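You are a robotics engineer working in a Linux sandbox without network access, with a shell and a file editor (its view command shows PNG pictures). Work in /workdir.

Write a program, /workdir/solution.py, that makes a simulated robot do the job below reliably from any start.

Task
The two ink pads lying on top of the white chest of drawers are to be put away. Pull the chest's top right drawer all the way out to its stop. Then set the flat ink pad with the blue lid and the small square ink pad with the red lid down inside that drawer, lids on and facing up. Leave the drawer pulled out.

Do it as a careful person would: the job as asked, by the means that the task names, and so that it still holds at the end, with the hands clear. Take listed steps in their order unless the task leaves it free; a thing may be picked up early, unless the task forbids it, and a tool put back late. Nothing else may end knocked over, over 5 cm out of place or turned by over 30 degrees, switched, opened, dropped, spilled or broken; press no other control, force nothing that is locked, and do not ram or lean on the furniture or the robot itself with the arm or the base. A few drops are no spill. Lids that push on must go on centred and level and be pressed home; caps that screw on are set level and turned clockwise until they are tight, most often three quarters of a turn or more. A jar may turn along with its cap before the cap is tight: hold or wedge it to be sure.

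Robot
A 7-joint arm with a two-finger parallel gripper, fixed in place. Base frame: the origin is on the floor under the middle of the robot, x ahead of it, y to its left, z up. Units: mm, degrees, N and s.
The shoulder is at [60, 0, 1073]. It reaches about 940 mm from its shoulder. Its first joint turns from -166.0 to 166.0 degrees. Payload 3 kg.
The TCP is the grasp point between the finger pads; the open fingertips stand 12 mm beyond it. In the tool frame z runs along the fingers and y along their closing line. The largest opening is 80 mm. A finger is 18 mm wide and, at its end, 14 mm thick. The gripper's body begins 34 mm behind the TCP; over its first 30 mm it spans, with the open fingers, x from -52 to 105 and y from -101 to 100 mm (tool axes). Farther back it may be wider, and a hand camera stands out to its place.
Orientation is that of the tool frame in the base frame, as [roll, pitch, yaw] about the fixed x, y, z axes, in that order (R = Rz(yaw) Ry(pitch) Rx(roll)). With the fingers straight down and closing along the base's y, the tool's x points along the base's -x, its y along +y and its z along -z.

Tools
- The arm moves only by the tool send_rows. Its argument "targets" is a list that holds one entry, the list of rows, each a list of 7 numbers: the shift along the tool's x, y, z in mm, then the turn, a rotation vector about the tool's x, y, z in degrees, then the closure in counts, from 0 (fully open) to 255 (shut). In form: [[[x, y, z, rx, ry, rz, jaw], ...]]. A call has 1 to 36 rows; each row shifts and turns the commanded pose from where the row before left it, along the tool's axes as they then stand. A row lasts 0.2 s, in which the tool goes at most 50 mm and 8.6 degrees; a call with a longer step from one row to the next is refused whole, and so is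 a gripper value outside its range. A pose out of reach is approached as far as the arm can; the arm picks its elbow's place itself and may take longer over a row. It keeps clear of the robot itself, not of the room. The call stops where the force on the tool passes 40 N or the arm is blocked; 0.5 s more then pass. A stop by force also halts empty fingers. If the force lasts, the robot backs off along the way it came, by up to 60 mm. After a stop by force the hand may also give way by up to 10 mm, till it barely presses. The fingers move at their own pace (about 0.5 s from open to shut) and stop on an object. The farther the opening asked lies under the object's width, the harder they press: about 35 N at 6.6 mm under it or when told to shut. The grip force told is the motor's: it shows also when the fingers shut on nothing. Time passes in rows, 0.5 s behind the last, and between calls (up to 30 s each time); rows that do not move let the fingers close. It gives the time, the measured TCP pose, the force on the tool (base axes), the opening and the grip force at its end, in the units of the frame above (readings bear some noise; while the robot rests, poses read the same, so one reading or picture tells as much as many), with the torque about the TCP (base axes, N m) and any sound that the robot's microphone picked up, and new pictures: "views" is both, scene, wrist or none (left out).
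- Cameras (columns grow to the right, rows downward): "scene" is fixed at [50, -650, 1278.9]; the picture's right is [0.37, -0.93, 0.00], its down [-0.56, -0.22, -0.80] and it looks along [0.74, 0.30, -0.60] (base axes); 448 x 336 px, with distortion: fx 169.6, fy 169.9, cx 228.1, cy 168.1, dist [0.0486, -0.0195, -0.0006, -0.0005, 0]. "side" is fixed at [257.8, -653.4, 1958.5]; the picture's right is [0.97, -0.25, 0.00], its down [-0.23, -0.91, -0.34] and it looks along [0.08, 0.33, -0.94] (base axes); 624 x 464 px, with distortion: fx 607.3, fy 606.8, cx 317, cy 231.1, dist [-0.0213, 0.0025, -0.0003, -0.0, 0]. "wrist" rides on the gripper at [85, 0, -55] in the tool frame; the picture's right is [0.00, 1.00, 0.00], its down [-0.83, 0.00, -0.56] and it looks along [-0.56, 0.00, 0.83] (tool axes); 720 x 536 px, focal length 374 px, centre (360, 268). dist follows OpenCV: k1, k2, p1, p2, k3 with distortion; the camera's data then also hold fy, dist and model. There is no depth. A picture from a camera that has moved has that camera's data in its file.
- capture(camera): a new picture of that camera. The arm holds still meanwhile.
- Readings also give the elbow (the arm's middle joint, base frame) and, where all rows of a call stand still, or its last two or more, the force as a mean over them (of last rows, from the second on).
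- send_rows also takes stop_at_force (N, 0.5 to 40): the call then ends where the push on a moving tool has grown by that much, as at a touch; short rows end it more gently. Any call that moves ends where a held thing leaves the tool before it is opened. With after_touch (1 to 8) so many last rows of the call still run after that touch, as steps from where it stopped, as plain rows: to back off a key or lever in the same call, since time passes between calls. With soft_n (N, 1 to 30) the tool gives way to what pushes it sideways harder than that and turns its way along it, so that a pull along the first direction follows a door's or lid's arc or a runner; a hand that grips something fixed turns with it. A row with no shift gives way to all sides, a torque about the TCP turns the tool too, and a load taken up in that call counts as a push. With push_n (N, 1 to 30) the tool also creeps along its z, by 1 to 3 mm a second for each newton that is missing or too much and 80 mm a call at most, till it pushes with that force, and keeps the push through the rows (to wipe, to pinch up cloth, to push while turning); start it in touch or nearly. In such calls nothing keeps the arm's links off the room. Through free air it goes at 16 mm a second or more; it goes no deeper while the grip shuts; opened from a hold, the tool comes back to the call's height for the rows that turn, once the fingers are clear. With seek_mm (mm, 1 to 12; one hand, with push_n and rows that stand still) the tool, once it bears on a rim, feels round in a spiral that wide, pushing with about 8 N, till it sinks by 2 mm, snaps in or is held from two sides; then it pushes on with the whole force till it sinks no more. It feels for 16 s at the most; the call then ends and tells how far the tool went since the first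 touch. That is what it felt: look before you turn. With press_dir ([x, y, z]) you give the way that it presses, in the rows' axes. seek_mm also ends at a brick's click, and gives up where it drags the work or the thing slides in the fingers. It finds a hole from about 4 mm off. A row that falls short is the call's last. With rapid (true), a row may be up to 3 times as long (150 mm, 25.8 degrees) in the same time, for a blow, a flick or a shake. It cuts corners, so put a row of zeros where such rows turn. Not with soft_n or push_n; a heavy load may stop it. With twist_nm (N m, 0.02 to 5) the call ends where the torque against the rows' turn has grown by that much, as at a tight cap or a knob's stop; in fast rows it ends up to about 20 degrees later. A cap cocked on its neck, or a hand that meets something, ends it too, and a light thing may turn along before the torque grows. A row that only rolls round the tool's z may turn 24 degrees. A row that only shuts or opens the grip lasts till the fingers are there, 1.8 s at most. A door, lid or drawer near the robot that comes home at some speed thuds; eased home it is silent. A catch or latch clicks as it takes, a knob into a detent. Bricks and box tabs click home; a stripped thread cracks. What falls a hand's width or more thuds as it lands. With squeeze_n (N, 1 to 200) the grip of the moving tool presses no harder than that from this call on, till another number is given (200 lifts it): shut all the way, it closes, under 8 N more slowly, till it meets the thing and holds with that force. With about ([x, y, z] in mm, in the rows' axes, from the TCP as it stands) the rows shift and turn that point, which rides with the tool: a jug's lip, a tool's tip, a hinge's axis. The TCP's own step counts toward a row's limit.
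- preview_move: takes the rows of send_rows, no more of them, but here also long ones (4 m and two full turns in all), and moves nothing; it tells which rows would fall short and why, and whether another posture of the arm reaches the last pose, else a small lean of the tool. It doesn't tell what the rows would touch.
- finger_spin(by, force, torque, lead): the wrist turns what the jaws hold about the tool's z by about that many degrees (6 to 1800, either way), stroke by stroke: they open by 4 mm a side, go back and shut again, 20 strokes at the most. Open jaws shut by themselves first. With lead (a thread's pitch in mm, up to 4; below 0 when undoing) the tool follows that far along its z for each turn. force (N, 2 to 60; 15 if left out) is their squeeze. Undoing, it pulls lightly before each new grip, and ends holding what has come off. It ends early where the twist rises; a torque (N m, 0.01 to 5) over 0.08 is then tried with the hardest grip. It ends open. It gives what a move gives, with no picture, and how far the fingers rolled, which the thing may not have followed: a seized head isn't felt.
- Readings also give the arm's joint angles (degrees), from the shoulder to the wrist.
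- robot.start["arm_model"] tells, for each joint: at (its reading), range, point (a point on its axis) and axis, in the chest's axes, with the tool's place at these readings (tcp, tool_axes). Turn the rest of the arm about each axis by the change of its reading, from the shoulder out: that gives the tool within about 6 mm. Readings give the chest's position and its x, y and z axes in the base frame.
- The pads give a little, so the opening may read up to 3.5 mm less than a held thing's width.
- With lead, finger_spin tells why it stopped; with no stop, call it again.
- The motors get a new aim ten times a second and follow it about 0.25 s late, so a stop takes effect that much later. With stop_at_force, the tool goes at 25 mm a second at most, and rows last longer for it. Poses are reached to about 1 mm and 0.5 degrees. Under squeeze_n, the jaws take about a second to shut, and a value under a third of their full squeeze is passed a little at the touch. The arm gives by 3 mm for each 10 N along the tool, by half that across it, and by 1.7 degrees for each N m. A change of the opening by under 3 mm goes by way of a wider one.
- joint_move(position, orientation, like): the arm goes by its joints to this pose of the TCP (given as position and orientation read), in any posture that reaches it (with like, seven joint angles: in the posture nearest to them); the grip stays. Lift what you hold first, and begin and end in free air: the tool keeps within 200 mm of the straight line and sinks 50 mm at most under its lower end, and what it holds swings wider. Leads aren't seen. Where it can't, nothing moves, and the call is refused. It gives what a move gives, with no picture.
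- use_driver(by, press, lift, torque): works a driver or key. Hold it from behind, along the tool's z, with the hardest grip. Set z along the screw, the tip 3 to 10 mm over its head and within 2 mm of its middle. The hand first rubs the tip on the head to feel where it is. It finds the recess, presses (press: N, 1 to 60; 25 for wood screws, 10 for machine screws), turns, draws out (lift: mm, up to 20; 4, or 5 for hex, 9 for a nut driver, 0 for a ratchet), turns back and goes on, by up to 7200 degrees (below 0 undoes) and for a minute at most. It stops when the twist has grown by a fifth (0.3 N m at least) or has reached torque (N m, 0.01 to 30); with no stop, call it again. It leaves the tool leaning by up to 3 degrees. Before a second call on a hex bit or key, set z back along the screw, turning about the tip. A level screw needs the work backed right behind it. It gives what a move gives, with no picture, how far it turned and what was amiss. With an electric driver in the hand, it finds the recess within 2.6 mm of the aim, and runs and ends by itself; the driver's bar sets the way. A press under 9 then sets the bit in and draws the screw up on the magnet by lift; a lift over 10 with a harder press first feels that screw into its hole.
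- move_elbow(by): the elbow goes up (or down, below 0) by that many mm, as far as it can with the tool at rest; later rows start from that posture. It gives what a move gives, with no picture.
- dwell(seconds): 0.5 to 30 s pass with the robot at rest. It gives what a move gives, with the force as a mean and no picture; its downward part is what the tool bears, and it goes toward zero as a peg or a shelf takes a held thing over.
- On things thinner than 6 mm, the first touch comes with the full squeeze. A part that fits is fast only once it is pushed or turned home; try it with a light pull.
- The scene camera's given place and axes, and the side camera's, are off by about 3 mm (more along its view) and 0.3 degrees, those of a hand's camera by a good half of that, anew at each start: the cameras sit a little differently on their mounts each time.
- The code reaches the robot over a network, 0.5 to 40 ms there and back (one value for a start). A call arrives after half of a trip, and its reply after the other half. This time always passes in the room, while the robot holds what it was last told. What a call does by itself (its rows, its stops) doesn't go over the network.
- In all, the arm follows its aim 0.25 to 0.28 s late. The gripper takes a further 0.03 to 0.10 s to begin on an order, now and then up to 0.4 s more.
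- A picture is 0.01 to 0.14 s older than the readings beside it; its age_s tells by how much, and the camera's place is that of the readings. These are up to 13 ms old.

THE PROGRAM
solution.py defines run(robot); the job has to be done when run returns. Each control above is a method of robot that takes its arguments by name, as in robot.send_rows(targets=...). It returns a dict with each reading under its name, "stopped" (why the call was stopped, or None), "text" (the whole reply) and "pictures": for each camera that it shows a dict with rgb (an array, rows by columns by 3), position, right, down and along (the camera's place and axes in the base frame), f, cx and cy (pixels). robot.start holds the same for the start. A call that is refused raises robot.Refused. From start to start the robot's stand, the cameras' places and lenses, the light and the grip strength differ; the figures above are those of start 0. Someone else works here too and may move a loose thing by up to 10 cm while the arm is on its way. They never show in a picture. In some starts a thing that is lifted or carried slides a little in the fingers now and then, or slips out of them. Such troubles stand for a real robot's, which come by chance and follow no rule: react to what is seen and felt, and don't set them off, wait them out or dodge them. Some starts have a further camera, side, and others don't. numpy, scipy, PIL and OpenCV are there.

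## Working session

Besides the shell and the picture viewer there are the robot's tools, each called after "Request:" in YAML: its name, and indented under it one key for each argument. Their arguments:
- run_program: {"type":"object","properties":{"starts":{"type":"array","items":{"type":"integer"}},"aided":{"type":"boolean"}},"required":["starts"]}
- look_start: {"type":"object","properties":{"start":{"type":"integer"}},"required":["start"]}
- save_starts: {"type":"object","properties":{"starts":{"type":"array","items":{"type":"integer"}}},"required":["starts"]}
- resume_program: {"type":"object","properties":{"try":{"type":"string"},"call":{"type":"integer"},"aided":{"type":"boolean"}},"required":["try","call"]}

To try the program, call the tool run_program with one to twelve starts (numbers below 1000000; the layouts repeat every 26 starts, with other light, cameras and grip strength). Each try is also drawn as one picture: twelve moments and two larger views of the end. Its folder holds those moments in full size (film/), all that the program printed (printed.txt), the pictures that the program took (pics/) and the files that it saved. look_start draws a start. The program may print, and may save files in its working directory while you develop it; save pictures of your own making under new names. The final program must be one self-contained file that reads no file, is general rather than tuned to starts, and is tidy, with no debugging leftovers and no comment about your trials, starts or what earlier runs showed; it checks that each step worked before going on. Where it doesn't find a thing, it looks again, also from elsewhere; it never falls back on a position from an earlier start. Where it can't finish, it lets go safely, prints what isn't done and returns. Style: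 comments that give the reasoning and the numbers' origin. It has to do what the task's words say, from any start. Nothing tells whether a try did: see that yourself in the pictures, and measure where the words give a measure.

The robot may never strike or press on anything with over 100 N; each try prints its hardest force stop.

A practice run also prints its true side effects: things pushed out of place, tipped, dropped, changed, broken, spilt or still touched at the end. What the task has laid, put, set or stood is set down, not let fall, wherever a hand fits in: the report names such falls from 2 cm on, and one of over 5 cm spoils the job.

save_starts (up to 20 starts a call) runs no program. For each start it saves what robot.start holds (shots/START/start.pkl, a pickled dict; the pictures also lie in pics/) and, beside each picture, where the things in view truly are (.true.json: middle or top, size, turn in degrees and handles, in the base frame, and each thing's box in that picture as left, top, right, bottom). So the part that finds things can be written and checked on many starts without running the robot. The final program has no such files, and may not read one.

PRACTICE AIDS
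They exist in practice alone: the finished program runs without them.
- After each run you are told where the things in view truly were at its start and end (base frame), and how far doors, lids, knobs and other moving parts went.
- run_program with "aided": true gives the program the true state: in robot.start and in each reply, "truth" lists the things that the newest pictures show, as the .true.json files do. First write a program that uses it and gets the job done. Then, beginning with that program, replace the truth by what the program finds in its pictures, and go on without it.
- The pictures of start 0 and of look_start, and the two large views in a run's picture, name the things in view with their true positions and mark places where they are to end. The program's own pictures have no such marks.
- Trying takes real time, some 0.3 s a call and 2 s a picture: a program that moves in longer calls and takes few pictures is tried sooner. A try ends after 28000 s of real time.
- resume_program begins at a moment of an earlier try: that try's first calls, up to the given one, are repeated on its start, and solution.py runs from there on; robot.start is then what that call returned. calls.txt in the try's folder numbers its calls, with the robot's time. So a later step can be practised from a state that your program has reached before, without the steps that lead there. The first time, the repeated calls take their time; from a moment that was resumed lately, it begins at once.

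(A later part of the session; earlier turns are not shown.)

Request:
run_program:
  starts: [2003,2104,2205,2306,2407,2508,2609,2710,2811,2912,3023,3119]

```text
start 2003: the program ran to its end; ended at 236 s after 133 calls; force stops 0; side effects: none; picture: runs/047_start2003/film.png
truly, at the start (base frame, mm): top right craft chest drawer middle [715.0, 596.0, 735.0], slid to 0.0 (shut 0.0, open 343.0); blue ink pad middle [376.0, 787.0, 867.0], turned -45.0 degrees; red ink cube middle [566.0, 594.0, 867.0], turned -45.0 degrees; red ink cube lid middle [566.0, 594.0, 874.0], turned -45.0 degrees; blue ink pad lid middle [376.0, 787.0, 874.0], turned -45.0 degrees
truly, at the end (base frame, mm): top right craft chest drawer middle [472.0, 354.0, 735.0], slid to 343.0 (shut 0.0, open 343.0); blue ink pad middle [386.0, 367.0, 707.0], turned 45.0 degrees; top right craft chest drawer inside top [513.0, 394.0, 699.0], turned -45.0 degrees; red ink cube lid middle [467.0, 309.0, 713.0], turned -45.0 degrees; blue ink pad lid middle [386.0, 367.0, 713.0], turned 45.0 degrees; orange ink pad lid middle [544.0, 341.0, 713.0], turned -48.0 degrees; pink ink pad lid middle [458.0, 427.0, 713.0], turned -42.0 degrees; kitchen scale tare button middle [726.0, 458.0, 879.0], slid to -0.0 (shut 0.0, open 2.0); orange ink pad middle [544.0, 341.0, 707.0], turned -48.0 degrees; pink ink pad middle [458.0, 427.0, 707.0], turned -42.0 degrees; purple ink pad lid middle [615.0, 411.0, 713.0], turned -42.0 degrees; brown ink pad lid middle [529.0, 498.0, 713.0], turned -45.0 degrees; purple ink pad middle [615.0, 411.0, 707.0], turned -42.0 degrees; brown ink pad middle [529.0, 498.0, 707.0], turned -45.0 degrees; kitchen scale middle [742.0, 559.0, 869.0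], turned -42.0 degrees; gift box lid middle [803.0, 152.0, 816.0], turned -39.0 degrees
truly, parts that move: top right craft chest drawer slides from 0 (shut) to 343 (open) mm: 0 at the start, 0 to 343 on the way, 343 at the end; kitchen scale tare button slides from 0 (shut) to 2 (open) mm: -0 at the start, -0 to -0 on the way, -0 at the end; second right craft chest drawer slides from 0 (shut) to 343 (open) mm: 0 at the start, 0 to 0 on the way, 0 at the end; stamp press lid turns from 0 (shut) to 178 (open) degrees: -0 at the start, -0 to -0 on the way, -0 at the end; top left craft chest drawer slides from 0 (shut) to 343 (open) mm: 0 at the start, 0 to 0 on the way, 0 at the end; third right craft chest drawer slides from 0 (shut) to 343 (open) mm: 0 at the start, 0 to 0 on the way, 0 at the end; second left craft chest drawer slides from 0 (shut) to 343 (open) mm: 0 at the start, 0 to 0 on the way, 0 at the end
Both ink pads lie in the drawer, and the drawer is out at its stop.

start 2104: the program ran to its end; ended at 235 s after 125 calls; force stops 0; side effects: none; picture: runs/047_start2104/film.png
truly, at the start (base frame, mm): top right craft chest drawer middle [715.0, 596.0, 735.0], slid to 0.0 (shut 0.0, open 343.0); blue ink pad middle [376.0, 787.0, 867.0], turned -45.0 degrees; red ink cube middle [566.0, 594.0, 867.0], turned -45.0 degrees; red ink cube lid middle [566.0, 594.0, 874.0], turned -45.0 degrees; kitchen scale tare button middle [726.0, 458.0, 879.0], slid to -0.0 (shut 0.0, open 2.0)
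truly, at the end (base frame, mm): top right craft chest drawer middle [472.0, 354.0, 735.0], slid to 342.9 (shut 0.0, open 343.0); blue ink pad middle [385.0, 367.0, 707.0], turned 45.0 degrees; top right craft chest drawer inside top [513.0, 394.0, 699.0], turned -45.0 degrees; red ink cube middle [463.0, 307.0, 707.0], turned -45.0 degrees; red ink cube lid middle [463.0, 307.0, 713.0], turned -45.0 degrees; blue ink pad lid middle [385.0, 367.0, 713.0], turned 45.0 degrees; orange ink pad lid middle [544.0, 341.0, 713.0], turned -48.0 degrees; pink ink pad lid middle [458.0, 427.0, 713.0], turned -42.0 degrees; kitchen scale tare button middle [726.0, 458.0, 879.0], slid to -0.0 (shut 0.0, open 2.0); orange ink pad middle [544.0, 341.0, 707.0], turned -48.0 degrees; pink ink pad middle [458.0, 427.0, 707.0], turned -42.0 degrees; purple ink pad lid middle [615.0, 412.0, 713.0], turned -42.0 degrees; brown ink pad lid middle [529.0, 498.0, 713.0], turned -45.0 degrees; purple ink pad middle [615.0, 412.0, 707.0], turned -42.0 degrees; brown ink pad middle [529.0, 498.0, 707.0], turned -45.0 degrees; kitchen scale middle [742.0, 559.0, 869.0], turned -42.0 degrees
truly, parts that move: top right craft chest drawer slides from 0 (shut) to 343 (open) mm: 0 at the start, 0 to 343 on the way, 342.9 at the end; kitchen scale tare button slides from 0 (shut) to 2 (open) mm: -0 at the start, -0 to -0 on the way, -0 at the end; second right craft chest drawer slides from 0 (shut) to 343 (open) mm: 0 at the start, 0 to 0 on the way, 0 at the end; stamp press lid turns from 0 (shut) to 178 (open) degrees: -0 at the start, -0 to -0 on the way, -0 at the end; top left craft chest drawer slides from 0 (shut) to 343 (open) mm: 0 at the start, 0 to 0 on the way, 0 at the end; third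 right craft chest drawer slides from 0 (shut) to 343 (open) mm: 0 at the start, 0 to 0 on the way, 0 at the end; second left craft chest drawer slides from 0 (shut) to 343 (open) mm: 0 at the start, 0 to 0 on the way, 0 at the end
Both ink pads lie in the drawer, and the drawer is out at its stop.

start 2205: the program ran to its end; ended at 276 s after 152 calls; force stops 0; side effects: none; picture: runs/047_start2205/film.png
truly, at the start (base frame, mm): top right craft chest drawer middle [715.0, 596.0, 735.0], slid to 0.0 (shut 0.0, open 343.0); blue ink pad middle [376.0, 787.0, 867.0], turned -45.0 degrees; gift box lid middle [803.0, 152.0, 816.0], turned -39.0 degrees; green ink pad lid middle [778.0, -71.0, 794.0], turned -45.0 degrees; gift box middle [803.0, 152.0, 800.0], turned -39.0 degrees; green ink pad middle [778.0, -71.0, 787.0], turned -45.0 degrees
truly, at the end (base frame, mm): top right craft chest drawer middle [472.0, 354.0, 735.0], slid to 342.9 (shut 0.0, open 343.0); blue ink pad middle [382.0, 367.0, 707.0], turned 44.0 degrees; top right craft chest drawer inside top [513.0, 394.0, 699.0], turned -45.0 degrees; red ink cube lid middle [466.0, 314.0, 713.0], turned -46.0 degrees; blue ink pad lid middle [382.0, 367.0, 713.0], turned 44.0 degrees; pink ink pad lid middle [458.0, 427.0, 713.0], turned -42.0 degrees; orange ink pad lid middle [544.0, 341.0, 713.0], turned -48.0 degrees; kitchen scale tare button middle [726.0, 458.0, 879.0], slid to -0.0 (shut 0.0, open 2.0); pink ink pad middle [458.0, 427.0, 707.0], turned -42.0 degrees; orange ink pad middle [544.0, 341.0, 707.0], turned -48.0 degrees; brown ink pad lid middle [529.0, 498.0, 713.0], turned -45.0 degrees; purple ink pad lid middle [615.0, 411.0, 713.0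], turned -42.0 degrees; brown ink pad middle [529.0, 498.0, 707.0], turned -45.0 degrees; purple ink pad middle [615.0, 411.0, 707.0], turned -42.0 degrees; kitchen scale middle [742.0, 559.0, 869.0], turned -42.0 degrees; bundle of envelopes middle [552.0, 735.0, 867.0], turned -41.0 degrees
truly, parts that move: top right craft chest drawer slides from 0 (shut) to 343 (open) mm: 0 at the start, 0 to 343 on the way, 342.9 at the end; kitchen scale tare button slides from 0 (shut) to 2 (open) mm: -0 at the start, -0 to -0 on the way, -0 at the end; second right craft chest drawer slides from 0 (shut) to 343 (open) mm: 0 at the start, 0 to 0 on the way, 0 at the end; stamp press lid turns from 0 (shut) to 178 (open) degrees: -0 at the start, -0 to -0 on the way, -0 at the end; top left craft chest drawer slides from 0 (shut) to 343 (open) mm: 0 at the start, 0 to 0 on the way, 0 at the end; third right craft chest drawer slides from 0 (shut) to 343 (open) mm: 0 at the start, 0 to 0 on the way, 0 at the end; second left craft chest drawer slides from 0 (shut) to 343 (open) mm: 0 at the start, 0 to 0 on the way, 0 at the end
Trying again: a move was stopped: stopped in row 3: the held thing left the tool; the commanded pose is now the measured one.
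Both ink pads lie in the drawer, and the drawer is out at its stop.

start 2306: the program ran to its end; ended at 260 s after 141 calls; force stops 0; side effects: none; picture: runs/047_start2306/film.png
truly, at the start (base frame, mm): top right craft chest drawer middle [827.0, -84.0, 735.0], slid to 0.0 (shut 0.0, open 343.0); blue ink pad middle [722.0, 290.0, 867.0], turned -90.0 degrees; red ink cube middle [720.0, 20.0, 867.0], turned -90.0 degrees; gift box lid middle [575.0, -460.0, 816.0], turned -84.0 degrees; gift box middle [575.0, -460.0, 800.0], turned -84.0 degrees; green ink pad lid middle [400.0, -600.0, 794.0], turned -90.0 degrees; green ink pad middle [400.0, -600.0, 787.0], turned -90.0 degrees; spray button middle [580.0, -625.0, 892.0], slid to -0.0 (shut 0.0, open 6.0); kitchen scale tare button middle [737.0, -189.0, 879.0], slid to -0.0 (shut 0.0, open 2.0); stamp cleaner spray middle [580.0, -625.0, 830.0], turned -90.0 degrees
truly, at the end (base frame, mm): top right craft chest drawer middle [484.0, -84.0, 735.0], slid to 343.0 (shut 0.0, open 343.0); blue ink pad middle [430.0, -13.0, 707.0], turned 0.0 degrees; top right craft chest drawer inside top [541.0, -84.0, 699.0], turned -90.0 degrees; red ink cube middle [450.0, -113.0, 707.0], turned -90.0 degrees; red ink cube lid middle [450.0, -113.0, 713.0], turned -91.0 degrees; blue ink pad lid middle [430.0, -13.0, 713.0], turned 0.0 degrees; orange ink pad lid middle [526.0, -144.0, 713.0], turned -93.0 degrees; pink ink pad lid middle [526.0, -22.0, 713.0], turned -87.0 degrees; kitchen scale tare button middle [737.0, -189.0, 879.0], slid to -0.0 (shut 0.0, open 2.0); orange ink pad middle [526.0, -144.0, 707.0], turned -93.0 degrees; pink ink pad middle [526.0, -22.0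, 707.0], turned -87.0 degrees; purple ink pad lid middle [626.0, -144.0, 713.0], turned -87.0 degrees; brown ink pad lid middle [626.0, -22.0, 713.0], turned -90.0 degrees; purple ink pad middle [626.0, -144.0, 707.0], turned -87.0 degrees; brown ink pad middle [626.0, -22.0, 707.0], turned -90.0 degrees; kitchen scale middle [820.0, -130.0, 869.0], turned -87.0 degrees
truly, parts that move: top right craft chest drawer slides from 0 (shut) to 343 (open) mm: 0 at the start, 0 to 343 on the way, 343 at the end; spray button slides from 0 (shut) to 6 (open) mm: -0 at the start, -0 to -0 on the way, -0 at the end; kitchen scale tare button slides from 0 (shut) to 2 (open) mm: -0 at the start, -0 to -0 on the way, -0 at the end; second right craft chest drawer slides from 0 (shut) to 343 (open) mm: 0 at the start, 0 to 0 on the way, 0 at the end; stamp press lid turns from 0 (shut) to 178 (open) degrees: -0 at the start, -0 to -0 on the way, -0 at the end; top left craft chest drawer slides from 0 (shut) to 343 (open) mm: 0 at the start, 0 to 0 on the way, 0 at the end; third right craft chest drawer slides from 0 (shut) to 343 (open) mm: 0 at the start, 0 to 0 on the way, 0 at the end; spray bottle trigger turns from 0 (shut) to 20 (open) degrees: -0 at the start, -0 to -0 on the way, -0 at the end
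Trying again: the lid of the red ink pad came loose in the grip.
Both ink pads lie in the drawer, and the drawer is out at its stop.

start 2407: the program ran to its end; ended at 228 s after 129 calls; force stops 0; side effects: none; picture: runs/047_start2407/film.png
truly, at the start (base frame, mm): top right craft chest drawer middle [679.0, 561.0, 735.0], slid to 0.0 (shut 0.0, open 343.0); blue ink pad middle [341.0, 752.0, 867.0], turned -45.0 degrees; red ink cube middle [530.0, 559.0, 867.0], turned -45.0 degrees; red ink cube lid middle [530.0, 559.0, 874.0], turned -45.0 degrees; kitchen scale tare button middle [690.0, 423.0, 879.0], slid to -0.0 (shut 0.0, open 2.0)
truly, at the end (base frame, mm): top right craft chest drawer middle [437.0, 319.0, 735.0], slid to 343.0 (shut 0.0, open 343.0); blue ink pad middle [348.0, 332.0, 707.0], turned 45.0 degrees; top right craft chest drawer inside top [477.0, 359.0, 699.0], turned -45.0 degrees; red ink cube middle [432.0, 279.0, 707.0], turned -45.0 degrees; red ink cube lid middle [432.0, 279.0, 713.0], turned -45.0 degrees; blue ink pad lid middle [348.0, 332.0, 713.0], turned 45.0 degrees; orange ink pad lid middle [509.0, 306.0, 713.0], turned -48.0 degrees; pink ink pad lid middle [423.0, 392.0, 713.0], turned -42.0 degrees; kitchen scale tare button middle [690.0, 423.0, 879.0], slid to -0.0 (shut 0.0, open 2.0); orange ink pad middle [509.0, 306.0, 707.0], turned -48.0 degrees; pink ink pad middle [423.0, 392.0, 707.0], turned -42.0 degrees; purple ink pad lid middle [580.0, 376.0, 713.0], turned -42.0 degrees; brown ink pad lid middle [493.0, 463.0, 713.0], turned -45.0 degrees; purple ink pad middle [580.0, 376.0, 707.0], turned -42.0 degrees; brown ink pad middle [493.0, 463.0, 707.0], turned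 -45.0 degrees; kitchen scale middle [707.0, 524.0, 869.0], turned -42.0 degrees
truly, parts that move: top right craft chest drawer slides from 0 (shut) to 343 (open) mm: 0 at the start, 0 to 343 on the way, 343 at the end; kitchen scale tare button slides from 0 (shut) to 2 (open) mm: -0 at the start, -0 to -0 on the way, -0 at the end; second right craft chest drawer slides from 0 (shut) to 343 (open) mm: 0 at the start, 0 to 0 on the way, 0 at the end; stamp press lid turns from 0 (shut) to 178 (open) degrees: -0 at the start, -0 to -0 on the way, -0 at the end; top left craft chest drawer slides from 0 (shut) to 343 (open) mm: 0 at the start, 0 to 0 on the way, 0 at the end; third right craft chest drawer slides from 0 (shut) to 343 (open) mm: 0 at the start, 0 to 0 on the way, 0 at the end; second left craft chest drawer slides from 0 (shut) to 343 (open) mm: 0 at the start, 0 to 0 on the way, 0 at the end
Both ink pads lie in the drawer, and the drawer is out at its stop.

start 2508: the program ran to its end; ended at 212 s after 115 calls; force stops 0; side effects: none; picture: runs/047_start2508/film.png
truly, at the start (base frame, mm): top right craft chest drawer middle [490.0, -680.0, 735.0], slid to 0.0 (shut 0.0, open 343.0); blue ink pad middle [681.0, -341.0, 867.0], turned -135.0 degrees; red ink cube middle [488.0, -530.0, 867.0], turned -135.0 degrees; red ink cube lid middle [488.0, -530.0, 874.0], turned -135.0 degrees; blue ink pad lid middle [681.0, -341.0, 874.0], turned -135.0 degrees
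truly, at the end (base frame, mm): top right craft chest drawer middle [248.0, -437.0, 735.0], slid to 342.9 (shut 0.0, open 343.0); blue ink pad middle [262.0, -348.0, 707.0], turned -45.0 degrees; top right craft chest drawer inside top [288.0, -477.0, 699.0], turned -135.0 degrees; red ink cube middle [209.0, -431.0, 707.0], turned -135.0 degrees; red ink cube lid middle [209.0, -431.0, 713.0], turned -135.0 degrees; blue ink pad lid middle [262.0, -348.0, 713.0], turned -45.0 degrees; pink ink pad lid middle [321.0, -423.0, 713.0], turned -132.0 degrees; orange ink pad lid middle [235.0, -509.0, 713.0], turned -138.0 degrees; kitchen scale tare button middle [352.0, -690.0, 879.0], slid to -0.0 (shut 0.0, open 2.0); pink ink pad middle [321.0, -423.0, 707.0], turned -132.0 degrees; orange ink pad middle [235.0, -509.0, 707.0], turned -138.0 degrees; brown ink pad lid middle [392.0, -494.0, 713.0], turned -135.0 degrees; purple ink pad lid middle [305.0, -580.0, 713.0], turned -132.0 degrees; brown ink pad middle [392.0, -494.0, 707.0], turned -135.0 degrees; purple ink pad middle [305.0, -580.0, 707.0], turned -132.0 degrees; kitchen scale middle [453.0, -707.0, 869.0], turned -132.0 degrees
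truly, parts that move: top right craft chest drawer slides from 0 (shut) to 343 (open) mm: 0 at the start, 0 to 343 on the way, 342.9 at the end; kitchen scale tare button slides from 0 (shut) to 2 (open) mm: -0 at the start, -0 to -0 on the way, -0 at the end; second right craft chest drawer slides from 0 (shut) to 343 (open) mm: 0 at the start, 0 to 0 on the way, 0 at the end; stamp press lid turns from 0 (shut) to 178 (open) degrees: -0 at the start, -0 to -0 on the way, -0 at the end; top left craft chest drawer slides from 0 (shut) to 343 (open) mm: 0 at the start, 0 to 0 on the way, 0 at the end; third right craft chest drawer slides from 0 (shut) to 343 (open) mm: 0 at the start, 0 to 0 on the way, 0 at the end; second left craft chest drawer slides from 0 (shut) to 343 (open) mm: 0 at the start, 0 to 0 on the way, 0 at the end
Both ink pads lie in the drawer, and the drawer is out at its stop.

start 2609: the program ran to its end; ended at 636 s after 464 calls; force stops 0; side effects: none; picture: runs/047_start2609/film.png
truly, at the start (base frame, mm): top right craft chest drawer middle [715.0, 596.0, 735.0], slid to 0.0 (shut 0.0, open 343.0); blue ink pad middle [376.0, 787.0, 867.0], turned -45.0 degrees; red ink cube middle [565.0, 594.0, 867.0], turned -45.0 degrees
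truly, at the end (base frame, mm): top right craft chest drawer middle [472.0, 354.0, 735.0], slid to 342.9 (shut 0.0, open 343.0); blue ink pad middle [471.0, 673.0, 874.0], turned -10.0 degrees; top right craft chest drawer inside top [513.0, 394.0, 699.0], turned -45.0 degrees; red ink cube middle [495.0, 275.0, 707.0], turned -45.0 degrees; red ink cube lid middle [495.0, 275.0, 713.0], turned -45.0 degrees; orange ink pad lid middle [544.0, 341.0, 713.0], turned -48.0 degrees; pink ink pad lid middle [458.0, 427.0, 713.0], turned -42.0 degrees; kitchen scale tare button middle [726.0, 458.0, 879.0], slid to -0.0 (shut 0.0, open 2.0); orange ink pad middle [544.0, 341.0, 707.0], turned -48.0 degrees; pink ink pad middle [458.0, 427.0, 707.0], turned -42.0 degrees; purple ink pad lid middle [615.0, 412.0, 713.0], turned -42.0 degrees; brown ink pad lid middle [529.0, 498.0, 713.0], turned -45.0 degrees; blue ink pad lid middle [470.0, 672.0, 881.0], turned -10.0 degrees; purple ink pad middle [615.0, 412.0, 707.0], turned -42.0 degrees; brown ink pad middle [529.0, 498.0, 707.0], turned -45.0 degrees; kitchen scale middle [742.0, 559.0, 869.0], turned -42.0 degrees
truly, parts that move: top right craft chest drawer slides from 0 (shut) to 343 (open) mm: 0 at the start, 0 to 343 on the way, 342.9 at the end; kitchen scale tare button slides from 0 (shut) to 2 (open) mm: -0 at the start, -0 to -0 on the way, -0 at the end; second right craft chest drawer slides from 0 (shut) to 343 (open) mm: 0 at the start, 0 to 0 on the way, 0 at the end; stamp press lid turns from 0 (shut) to 178 (open) degrees: -0 at the start, -0 to -0 on the way, -0 at the end; top left craft chest drawer slides from 0 (shut) to 343 (open) mm: 0 at the start, 0 to 0 on the way, 0 at the end; third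 right craft chest drawer slides from 0 (shut) to 343 (open) mm: 0 at the start, 0 to 0 on the way, 0 at the end; second left craft chest drawer slides from 0 (shut) to 343 (open) mm: 0 at the start, 0 to 0 on the way, 0 at the end
Trying again: a move was stopped: stopped in row 2: the held thing left the tool; the commanded pose is now the measured one.
Trying again: a move was stopped: stopped in row 10: the held thing left the tool; the commanded pose is now the measured one.
Not done: putting the blue ink pad away.

start 2710: the program ran to its end; ended at 726 s after 291 calls; force stops 0; side effects: none; picture: runs/047_start2710/film.png
truly, at the start (base frame, mm): top right craft chest drawer middle [827.0, -84.0, 735.0], slid to 0.0 (shut 0.0, open 343.0); blue ink pad middle [722.0, 290.0, 867.0], turned -90.0 degrees; red ink cube middle [720.0, 20.0, 867.0], turned -90.0 degrees; red ink cube lid middle [720.0, 20.0, 874.0], turned -90.0 degrees; kitchen scale tare button middle [737.0, -189.0, 879.0], slid to -0.0 (shut 0.0, open 2.0)
truly, at the end (base frame, mm): top right craft chest drawer middle [484.0, -84.0, 735.0], slid to 343.0 (shut 0.0, open 343.0); blue ink pad middle [468.0, -58.0, 718.0], turned 6.0 degrees; top right craft chest drawer inside top [541.0, -84.0, 699.0], turned -90.0 degrees; red ink cube middle [720.0, 20.0, 867.0], turned -90.0 degrees; blue ink pad lid middle [467.0, -58.0, 725.0], turned 6.0 degrees; red ink cube lid middle [720.0, 20.0, 874.0], turned -90.0 degrees; orange ink pad lid middle [528.0, -145.0, 713.0], turned -94.0 degrees; pink ink pad lid middle [533.0, -22.0, 713.0], turned -87.0 degrees; kitchen scale tare button middle [737.0, -189.0, 879.0], slid to -0.0 (shut 0.0, open 2.0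); orange ink pad middle [528.0, -145.0, 707.0], turned -94.0 degrees; pink ink pad middle [533.0, -22.0, 707.0], turned -87.0 degrees; purple ink pad lid middle [626.0, -144.0, 713.0], turned -87.0 degrees; brown ink pad lid middle [626.0, -22.0, 713.0], turned -90.0 degrees; purple ink pad middle [626.0, -144.0, 707.0], turned -87.0 degrees; brown ink pad middle [626.0, -22.0, 707.0], turned -90.0 degrees; kitchen scale middle [820.0, -130.0, 869.0], turned -87.0 degrees
truly, parts that move: top right craft chest drawer slides from 0 (shut) to 343 (open) mm: 0 at the start, 0 to 343 on the way, 343 at the end; kitchen scale tare button slides from 0 (shut) to 2 (open) mm: -0 at the start, -0 to -0 on the way, -0 at the end; second right craft chest drawer slides from 0 (shut) to 343 (open) mm: 0 at the start, 0 to 0 on the way, 0 at the end; stamp press lid turns from 0 (shut) to 178 (open) degrees: -0 at the start, -0 to -0 on the way, -0 at the end; top left craft chest drawer slides from 0 (shut) to 343 (open) mm: 0 at the start, 0 to 0 on the way, 0 at the end; third right craft chest drawer slides from 0 (shut) to 343 (open) mm: 0 at the start, 0 to 0 on the way, 0 at the end; second left craft chest drawer slides from 0 (shut) to 343 (open) mm: 0 at the start, 0 to 0 on the way, 0 at the end
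without it: the hand cannot get at the blue ink pad.
Trying again: there is no free place for the red ink pad in the drawer.
Trying again: there is no free place for the red ink pad in the drawer.
Trying again: there is no free place for the red ink pad in the drawer.
Trying again: there is no free place for the red ink pad in the drawer.
Trying again: there is no free place for the red ink pad in the drawer.
Trying again: there is no free place for the red ink pad in the drawer.
Trying again: there is no free place for the red ink pad in the drawer.
Trying again: there is no free place for the red ink pad in the drawer.
Trying again: there is no free place for the red ink pad in the drawer.
Trying again: there is no free place for the red ink pad in the drawer.
Trying again: there is no free place for the red ink pad in the drawer.
Trying again: there is no free place for the red ink pad in the drawer.
Trying again: there is no free place for the red ink pad in the drawer.
Trying again: there is no free place for the red ink pad in the drawer.
Trying again: there is no free place for the red ink pad in the drawer.
Trying again: there is no free place for the red ink pad in the drawer.
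Going on without it: the hand cannot get at the blue ink pad.
Trying again: there is no free place for the red ink pad in the drawer.
Trying again: there is no free place for the red ink pad in the drawer.
Trying again: there is no free place for the red ink pad in the drawer.
Trying again: there is no free place for the red ink pad in the drawer.
Trying again: there is no free place for the red ink pad in the drawer.
Trying again: there is no free place for the red ink pad in the drawer.
Trying again: there is no free place for the red ink pad in the drawer.
Trying again: there is no free place for the red ink pad in the drawer.
Trying again: there is no free place for the red ink pad in the drawer.
Trying again: there is no free place for the red ink pad in the drawer.
Trying again: there is no free place for the red ink pad in the drawer.
Trying again: there is no free place for the red ink pad in the drawer.
Trying again: there is no free place for the red ink pad in the drawer.
Trying again: there is no free place for the red ink pad in the drawer.
Trying again: there is no free place for the red ink pad in the drawer.
Trying again: there is no free place for the red ink pad in the drawer.
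Not done: putting the blue ink pad away.
Not done: putting the red ink pad away.

start 2811: the program ran to its end; ended at 235 s after 135 calls; force stops 1, the hardest at 40 N; side effects: none; picture: runs/047_start2811/film.png
truly, at the start (base frame, mm): top right craft chest drawer middle [680.0, 561.0, 735.0], slid to 0.0 (shut 0.0, open 343.0); blue ink pad middle [341.0, 752.0, 867.0], turned -45.0 degrees; red ink cube middle [530.0, 559.0, 867.0], turned -45.0 degrees; blue ink pad lid middle [341.0, 752.0, 874.0], turned -45.0 degrees
truly, at the end (base frame, mm): top right craft chest drawer middle [437.0, 318.0, 735.0], slid to 342.9 (shut 0.0, open 343.0); blue ink pad middle [347.0, 331.0, 707.0], turned 45.0 degrees; top right craft chest drawer inside top [477.0, 359.0, 699.0], turned -45.0 degrees; red ink cube middle [436.0, 282.0, 707.0], turned -45.0 degrees; red ink cube lid middle [436.0, 282.0, 713.0], turned -45.0 degrees; blue ink pad lid middle [347.0, 331.0, 713.0], turned 45.0 degrees; pink ink pad lid middle [423.0, 392.0, 713.0], turned -42.0 degrees; orange ink pad lid middle [509.0, 305.0, 713.0], turned -48.0 degrees; kitchen scale tare button middle [690.0, 423.0, 879.0], slid to -0.0 (shut 0.0, open 2.0); pink ink pad middle [423.0, 392.0, 707.0], turned -42.0 degrees; orange ink pad middle [509.0, 305.0, 707.0], turned -48.0 degrees; brown ink pad lid middle [494.0, 462.0, 713.0], turned -45.0 degrees; purple ink pad lid middle [580.0, 376.0, 713.0], turned -42.0 degrees; brown ink pad middle [494.0, 462.0, 707.0], turned -45.0 degrees; purple ink pad middle [580.0, 376.0, 707.0], turned -42.0 degrees; kitchen scale middle [707.0, 523.0, 869.0], turned -42.0 degrees
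truly, parts that move: top right craft chest drawer slides from 0 (shut) to 343 (open) mm: 0 at the start, 0 to 343 on the way, 342.9 at the end; kitchen scale tare button slides from 0 (shut) to 2 (open) mm: -0 at the start, -0 to -0 on the way, -0 at the end; second right craft chest drawer slides from 0 (shut) to 343 (open) mm: 0 at the start, 0 to 0 on the way, 0 at the end; stamp press lid turns from 0 (shut) to 178 (open) degrees: -0 at the start, -0 to -0 on the way, -0 at the end; top left craft chest drawer slides from 0 (shut) to 343 (open) mm: 0 at the start, 0 to 0 on the way, 0 at the end; third right craft chest drawer slides from 0 (shut) to 343 (open) mm: 0 at the start, 0 to 0 on the way, 0 at the end; second left craft chest drawer slides from 0 (shut) to 343 (open) mm: 0 at the start, 0 to 0 on the way, 0 at the end
Both ink pads lie in the drawer, and the drawer is out at its stop.

start 2912: the program ran to its end; ended at 212 s after 116 calls; force stops 0; side effects: none; picture: runs/047_start2912/film.png
truly, at the start (base frame, mm): top right craft chest drawer middle [490.0, -680.0, 735.0], slid to 0.0 (shut 0.0, open 343.0); blue ink pad middle [681.0, -341.0, 867.0], turned -135.0 degrees; red ink cube middle [488.0, -530.0, 867.0], turned -135.0 degrees; red ink cube lid middle [488.0, -530.0, 874.0], turned -135.0 degrees
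truly, at the end (base frame, mm): top right craft chest drawer middle [248.0, -437.0, 735.0], slid to 342.9 (shut 0.0, open 343.0); blue ink pad middle [263.0, -350.0, 707.0], turned -45.0 degrees; top right craft chest drawer inside top [288.0, -477.0, 699.0], turned -135.0 degrees; red ink cube middle [201.0, -426.0, 707.0], turned -135.0 degrees; red ink cube lid middle [201.0, -426.0, 713.0], turned -135.0 degrees; blue ink pad lid middle [263.0, -350.0, 713.0], turned -45.0 degrees; orange ink pad lid middle [235.0, -509.0, 713.0], turned -138.0 degrees; pink ink pad lid middle [321.0, -423.0, 713.0], turned -132.0 degrees; kitchen scale tare button middle [352.0, -690.0, 879.0], slid to -0.0 (shut 0.0, open 2.0); orange ink pad middle [235.0, -509.0, 707.0], turned -138.0 degrees; pink ink pad middle [321.0, -423.0, 707.0], turned -132.0 degrees; purple ink pad lid middle [306.0, -580.0, 713.0], turned -132.0 degrees; brown ink pad lid middle [392.0, -493.0, 713.0], turned -135.0 degrees; purple ink pad middle [306.0, -580.0, 707.0], turned -132.0 degrees; brown ink pad middle [392.0, -493.0, 707.0], turned -135.0 degrees; kitchen scale middle [453.0, -707.0, 869.0], turned -132.0 degrees
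truly, parts that move: top right craft chest drawer slides from 0 (shut) to 343 (open) mm: 0 at the start, 0 to 343 on the way, 342.9 at the end; kitchen scale tare button slides from 0 (shut) to 2 (open) mm: -0 at the start, -0 to -0 on the way, -0 at the end; second right craft chest drawer slides from 0 (shut) to 343 (open) mm: 0 at the start, 0 to 0 on the way, 0 at the end; stamp press lid turns from 0 (shut) to 178 (open) degrees: -0 at the start, -0 to -0 on the way, -0 at the end; top left craft chest drawer slides from 0 (shut) to 343 (open) mm: 0 at the start, 0 to 0 on the way, 0 at the end; third right craft chest drawer slides from 0 (shut) to 343 (open) mm: 0 at the start, 0 to 0 on the way, 0 at the end; second left craft chest drawer slides from 0 (shut) to 343 (open) mm: 0 at the start, 0 to 0 on the way, 0 at the end
Both ink pads lie in the drawer, and the drawer is out at its stop.

start 3023: the program ran to its end; ended at 241 s after 136 calls; force stops 0; side effects: none; picture: runs/047_start3023/film.png
truly, at the start (base frame, mm): top right craft chest drawer middle [609.0, 632.0, 735.0], slid to 0.0 (shut 0.0, open 343.0); blue ink pad middle [270.0, 822.0, 867.0], turned -45.0 degrees; gift box lid middle [697.0, 187.0, 816.0], turned -39.0 degrees; gift box middle [697.0, 187.0, 800.0], turned -39.0 degrees; spray button middle [817.0, 74.0, 892.0], slid to -0.0 (shut 0.0, open 6.0); green ink pad lid middle [672.0, -35.0, 794.0], turned -45.0 degrees; green ink pad middle [672.0, -35.0, 787.0], turned -45.0 degrees
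truly, at the end (base frame, mm): top right craft chest drawer middle [366.0, 389.0, 735.0], slid to 343.0 (shut 0.0, open 343.0); blue ink pad middle [279.0, 400.0, 707.0], turned 45.0 degrees; top right craft chest drawer inside top [407.0, 429.0, 699.0], turned -45.0 degrees; red ink cube lid middle [356.0, 342.0, 713.0], turned -45.0 degrees; blue ink pad lid middle [279.0, 400.0, 713.0], turned 45.0 degrees; orange ink pad lid middle [438.0, 376.0, 713.0], turned -48.0 degrees; pink ink pad lid middle [352.0, 462.0, 713.0], turned -42.0 degrees; kitchen scale tare button middle [620.0, 493.0, 879.0], slid to -0.0 (shut 0.0, open 2.0); orange ink pad middle [438.0, 376.0, 707.0], turned -48.0 degrees; pink ink pad middle [352.0, 462.0, 707.0], turned -42.0 degrees; purple ink pad lid middle [509.0, 447.0, 713.0], turned -42.0 degrees; brown ink pad lid middle [423.0, 533.0, 713.0], turned -45.0 degrees; purple ink pad middle [509.0, 447.0, 707.0], turned -42.0 degrees; brown ink pad middle [423.0, 533.0, 707.0], turned -45.0 degrees; kitchen scale middle [636.0, 594.0, 869.0], turned -42.0 degrees; bundle of envelopes middle [445.0, 771.0, 867.0], turned -41.0 degrees
truly, parts that move: top right craft chest drawer slides from 0 (shut) to 343 (open) mm: 0 at the start, 0 to 343 on the way, 343 at the end; spray button slides from 0 (shut) to 6 (open) mm: -0 at the start, -0 to -0 on the way, -0 at the end; kitchen scale tare button slides from 0 (shut) to 2 (open) mm: -0 at the start, -0 to -0 on the way, -0 at the end; second right craft chest drawer slides from 0 (shut) to 343 (open) mm: 0 at the start, 0 to 0 on the way, 0 at the end; top left craft chest drawer slides from 0 (shut) to 343 (open) mm: 0 at the start, 0 to 0 on the way, 0 at the end; third right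 craft chest drawer slides from 0 (shut) to 343 (open) mm: 0 at the start, 0 to 0 on the way, 0 at the end; stamp press lid turns from 0 (shut) to 178 (open) degrees: -0 at the start, -0 to -0 on the way, -0 at the end; second left craft chest drawer slides from 0 (shut) to 343 (open) mm: 0 at the start, 0 to 0 on the way, 0 at the end
Both ink pads lie in the drawer, and the drawer is out at its stop.

start 3119: the program ran to its end; ended at 293 s after 170 calls; force stops 0; side effects: ink blue tipped; ink blue was dropped, not set down; picture: runs/047_start3119/film.png
truly, at the start (base frame, mm): top right craft chest drawer middle [750.0, 561.0, 735.0], slid to 0.0 (shut 0.0, open 343.0); blue ink pad middle [412.0, 752.0, 867.0], turned -45.0 degrees; red ink cube middle [601.0, 559.0, 867.0], turned -45.0 degrees
truly, at the end (base frame, mm): top right craft chest drawer middle [508.0, 318.0, 735.0], slid to 342.9 (shut 0.0, open 343.0); blue ink pad middle [572.0, 431.0, 731.0], turned -146.0 degrees; top right craft chest drawer inside top [548.0, 359.0, 699.0], turned -45.0 degrees; red ink cube middle [525.0, 232.0, 707.0], turned -46.0 degrees; red ink cube lid middle [525.0, 232.0, 713.0], turned -46.0 degrees; pink ink pad lid middle [490.0, 386.0, 713.0], turned -49.0 degrees; orange ink pad lid middle [580.0, 305.0, 713.0], turned -48.0 degrees; kitchen scale tare button middle [761.0, 423.0, 879.0], slid to -0.0 (shut 0.0, open 2.0); pink ink pad middle [490.0, 386.0, 707.0], turned -49.0 degrees; orange ink pad middle [580.0, 305.0, 707.0], turned -48.0 degrees; blue ink pad lid middle [572.0, 431.0, 725.0], turned -146.0 degrees; purple ink pad lid middle [651.0, 376.0, 713.0], turned -42.0 degrees; brown ink pad lid middle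 [564.0, 462.0, 713.0], turned -45.0 degrees; purple ink pad middle [651.0, 376.0, 707.0], turned -42.0 degrees; brown ink pad middle [564.0, 462.0, 707.0], turned -45.0 degrees; kitchen scale middle [778.0, 523.0, 869.0], turned -42.0 degrees
truly, parts that move: top right craft chest drawer slides from 0 (shut) to 343 (open) mm: 0 at the start, 0 to 343 on the way, 342.9 at the end; kitchen scale tare button slides from 0 (shut) to 2 (open) mm: -0 at the start, -0 to -0 on the way, -0 at the end; second right craft chest drawer slides from 0 (shut) to 343 (open) mm: 0 at the start, 0 to 0 on the way, 0 at the end; stamp press lid turns from 0 (shut) to 178 (open) degrees: -0 at the start, -0 to -0 on the way, -0 at the end; top left craft chest drawer slides from 0 (shut) to 343 (open) mm: 0 at the start, 0 to 0 on the way, 0 at the end; third right craft chest drawer slides from 0 (shut) to 343 (open) mm: 0 at the start, 0 to 0 on the way, 0 at the end; second left craft chest drawer slides from 0 (shut) to 343 (open) mm: 0 at the start, 0 to 0 on the way, 0 at the end
Trying again: a move was stopped: stopped in row 5: the held thing left the tool; the commanded pose is now the measured one.
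Going on without it: the blue ink pad was not found lying lid up.
Going on without it: the blue ink pad was not found lying lid up.
Not done: putting the blue ink pad away.
```

```bash
cd /workdir; ls; ls src dev; wc -l src/*.py; ls runs | tail -20
```

```text
dev
pics
runs
shots
solution.py
src
start0
dev:
base.py
build.sh
drop.py
ev.sh
exp1.py
exp10.py
exp2.py
exp3.py
exp4.py
exp5.py
exp6.py
exp7.py
exp8.py
exp9.py
final_021.py
final_034.py
geo.py
kin.py
lg.sh
lib.py
m_scene_0.png
m_scene_18.png
m_scene_9.png
m_side_0.png
m_side_18.png
m_side_9.png
m_wrist_0.png
m_wrist_18.png
m_wrist_9.png
mkdrop.sh
mkexp.sh
mkexp2.sh
mont.py
o1.txt
o2.txt
rep.py
show.py
src_034
sum2.sh
t1.py
t10.py
t2.py
t3.py
t4.py
t5.py
t6.py
t7.py
t8.py
t9.py
tail.py
truth.py
v.png

src:
a_head.py
b_view.py
c_see.py
d_plan.py
e_arm.py
f_job.py
  110 src/a_head.py
  138 src/b_view.py
  167 src/c_see.py
  122 src/d_plan.py
  130 src/e_arm.py
  523 src/f_job.py
 1190 total
042_start4
043_start4
044_start4
045_start4
046_start12
046_start13
046_start6
046_start9
047_start2003
047_start2104
047_start2205
047_start2306
047_start2407
047_start2508
047_start2609
047_start2710
047_start2811
047_start2912
047_start3023
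047_start3119
```

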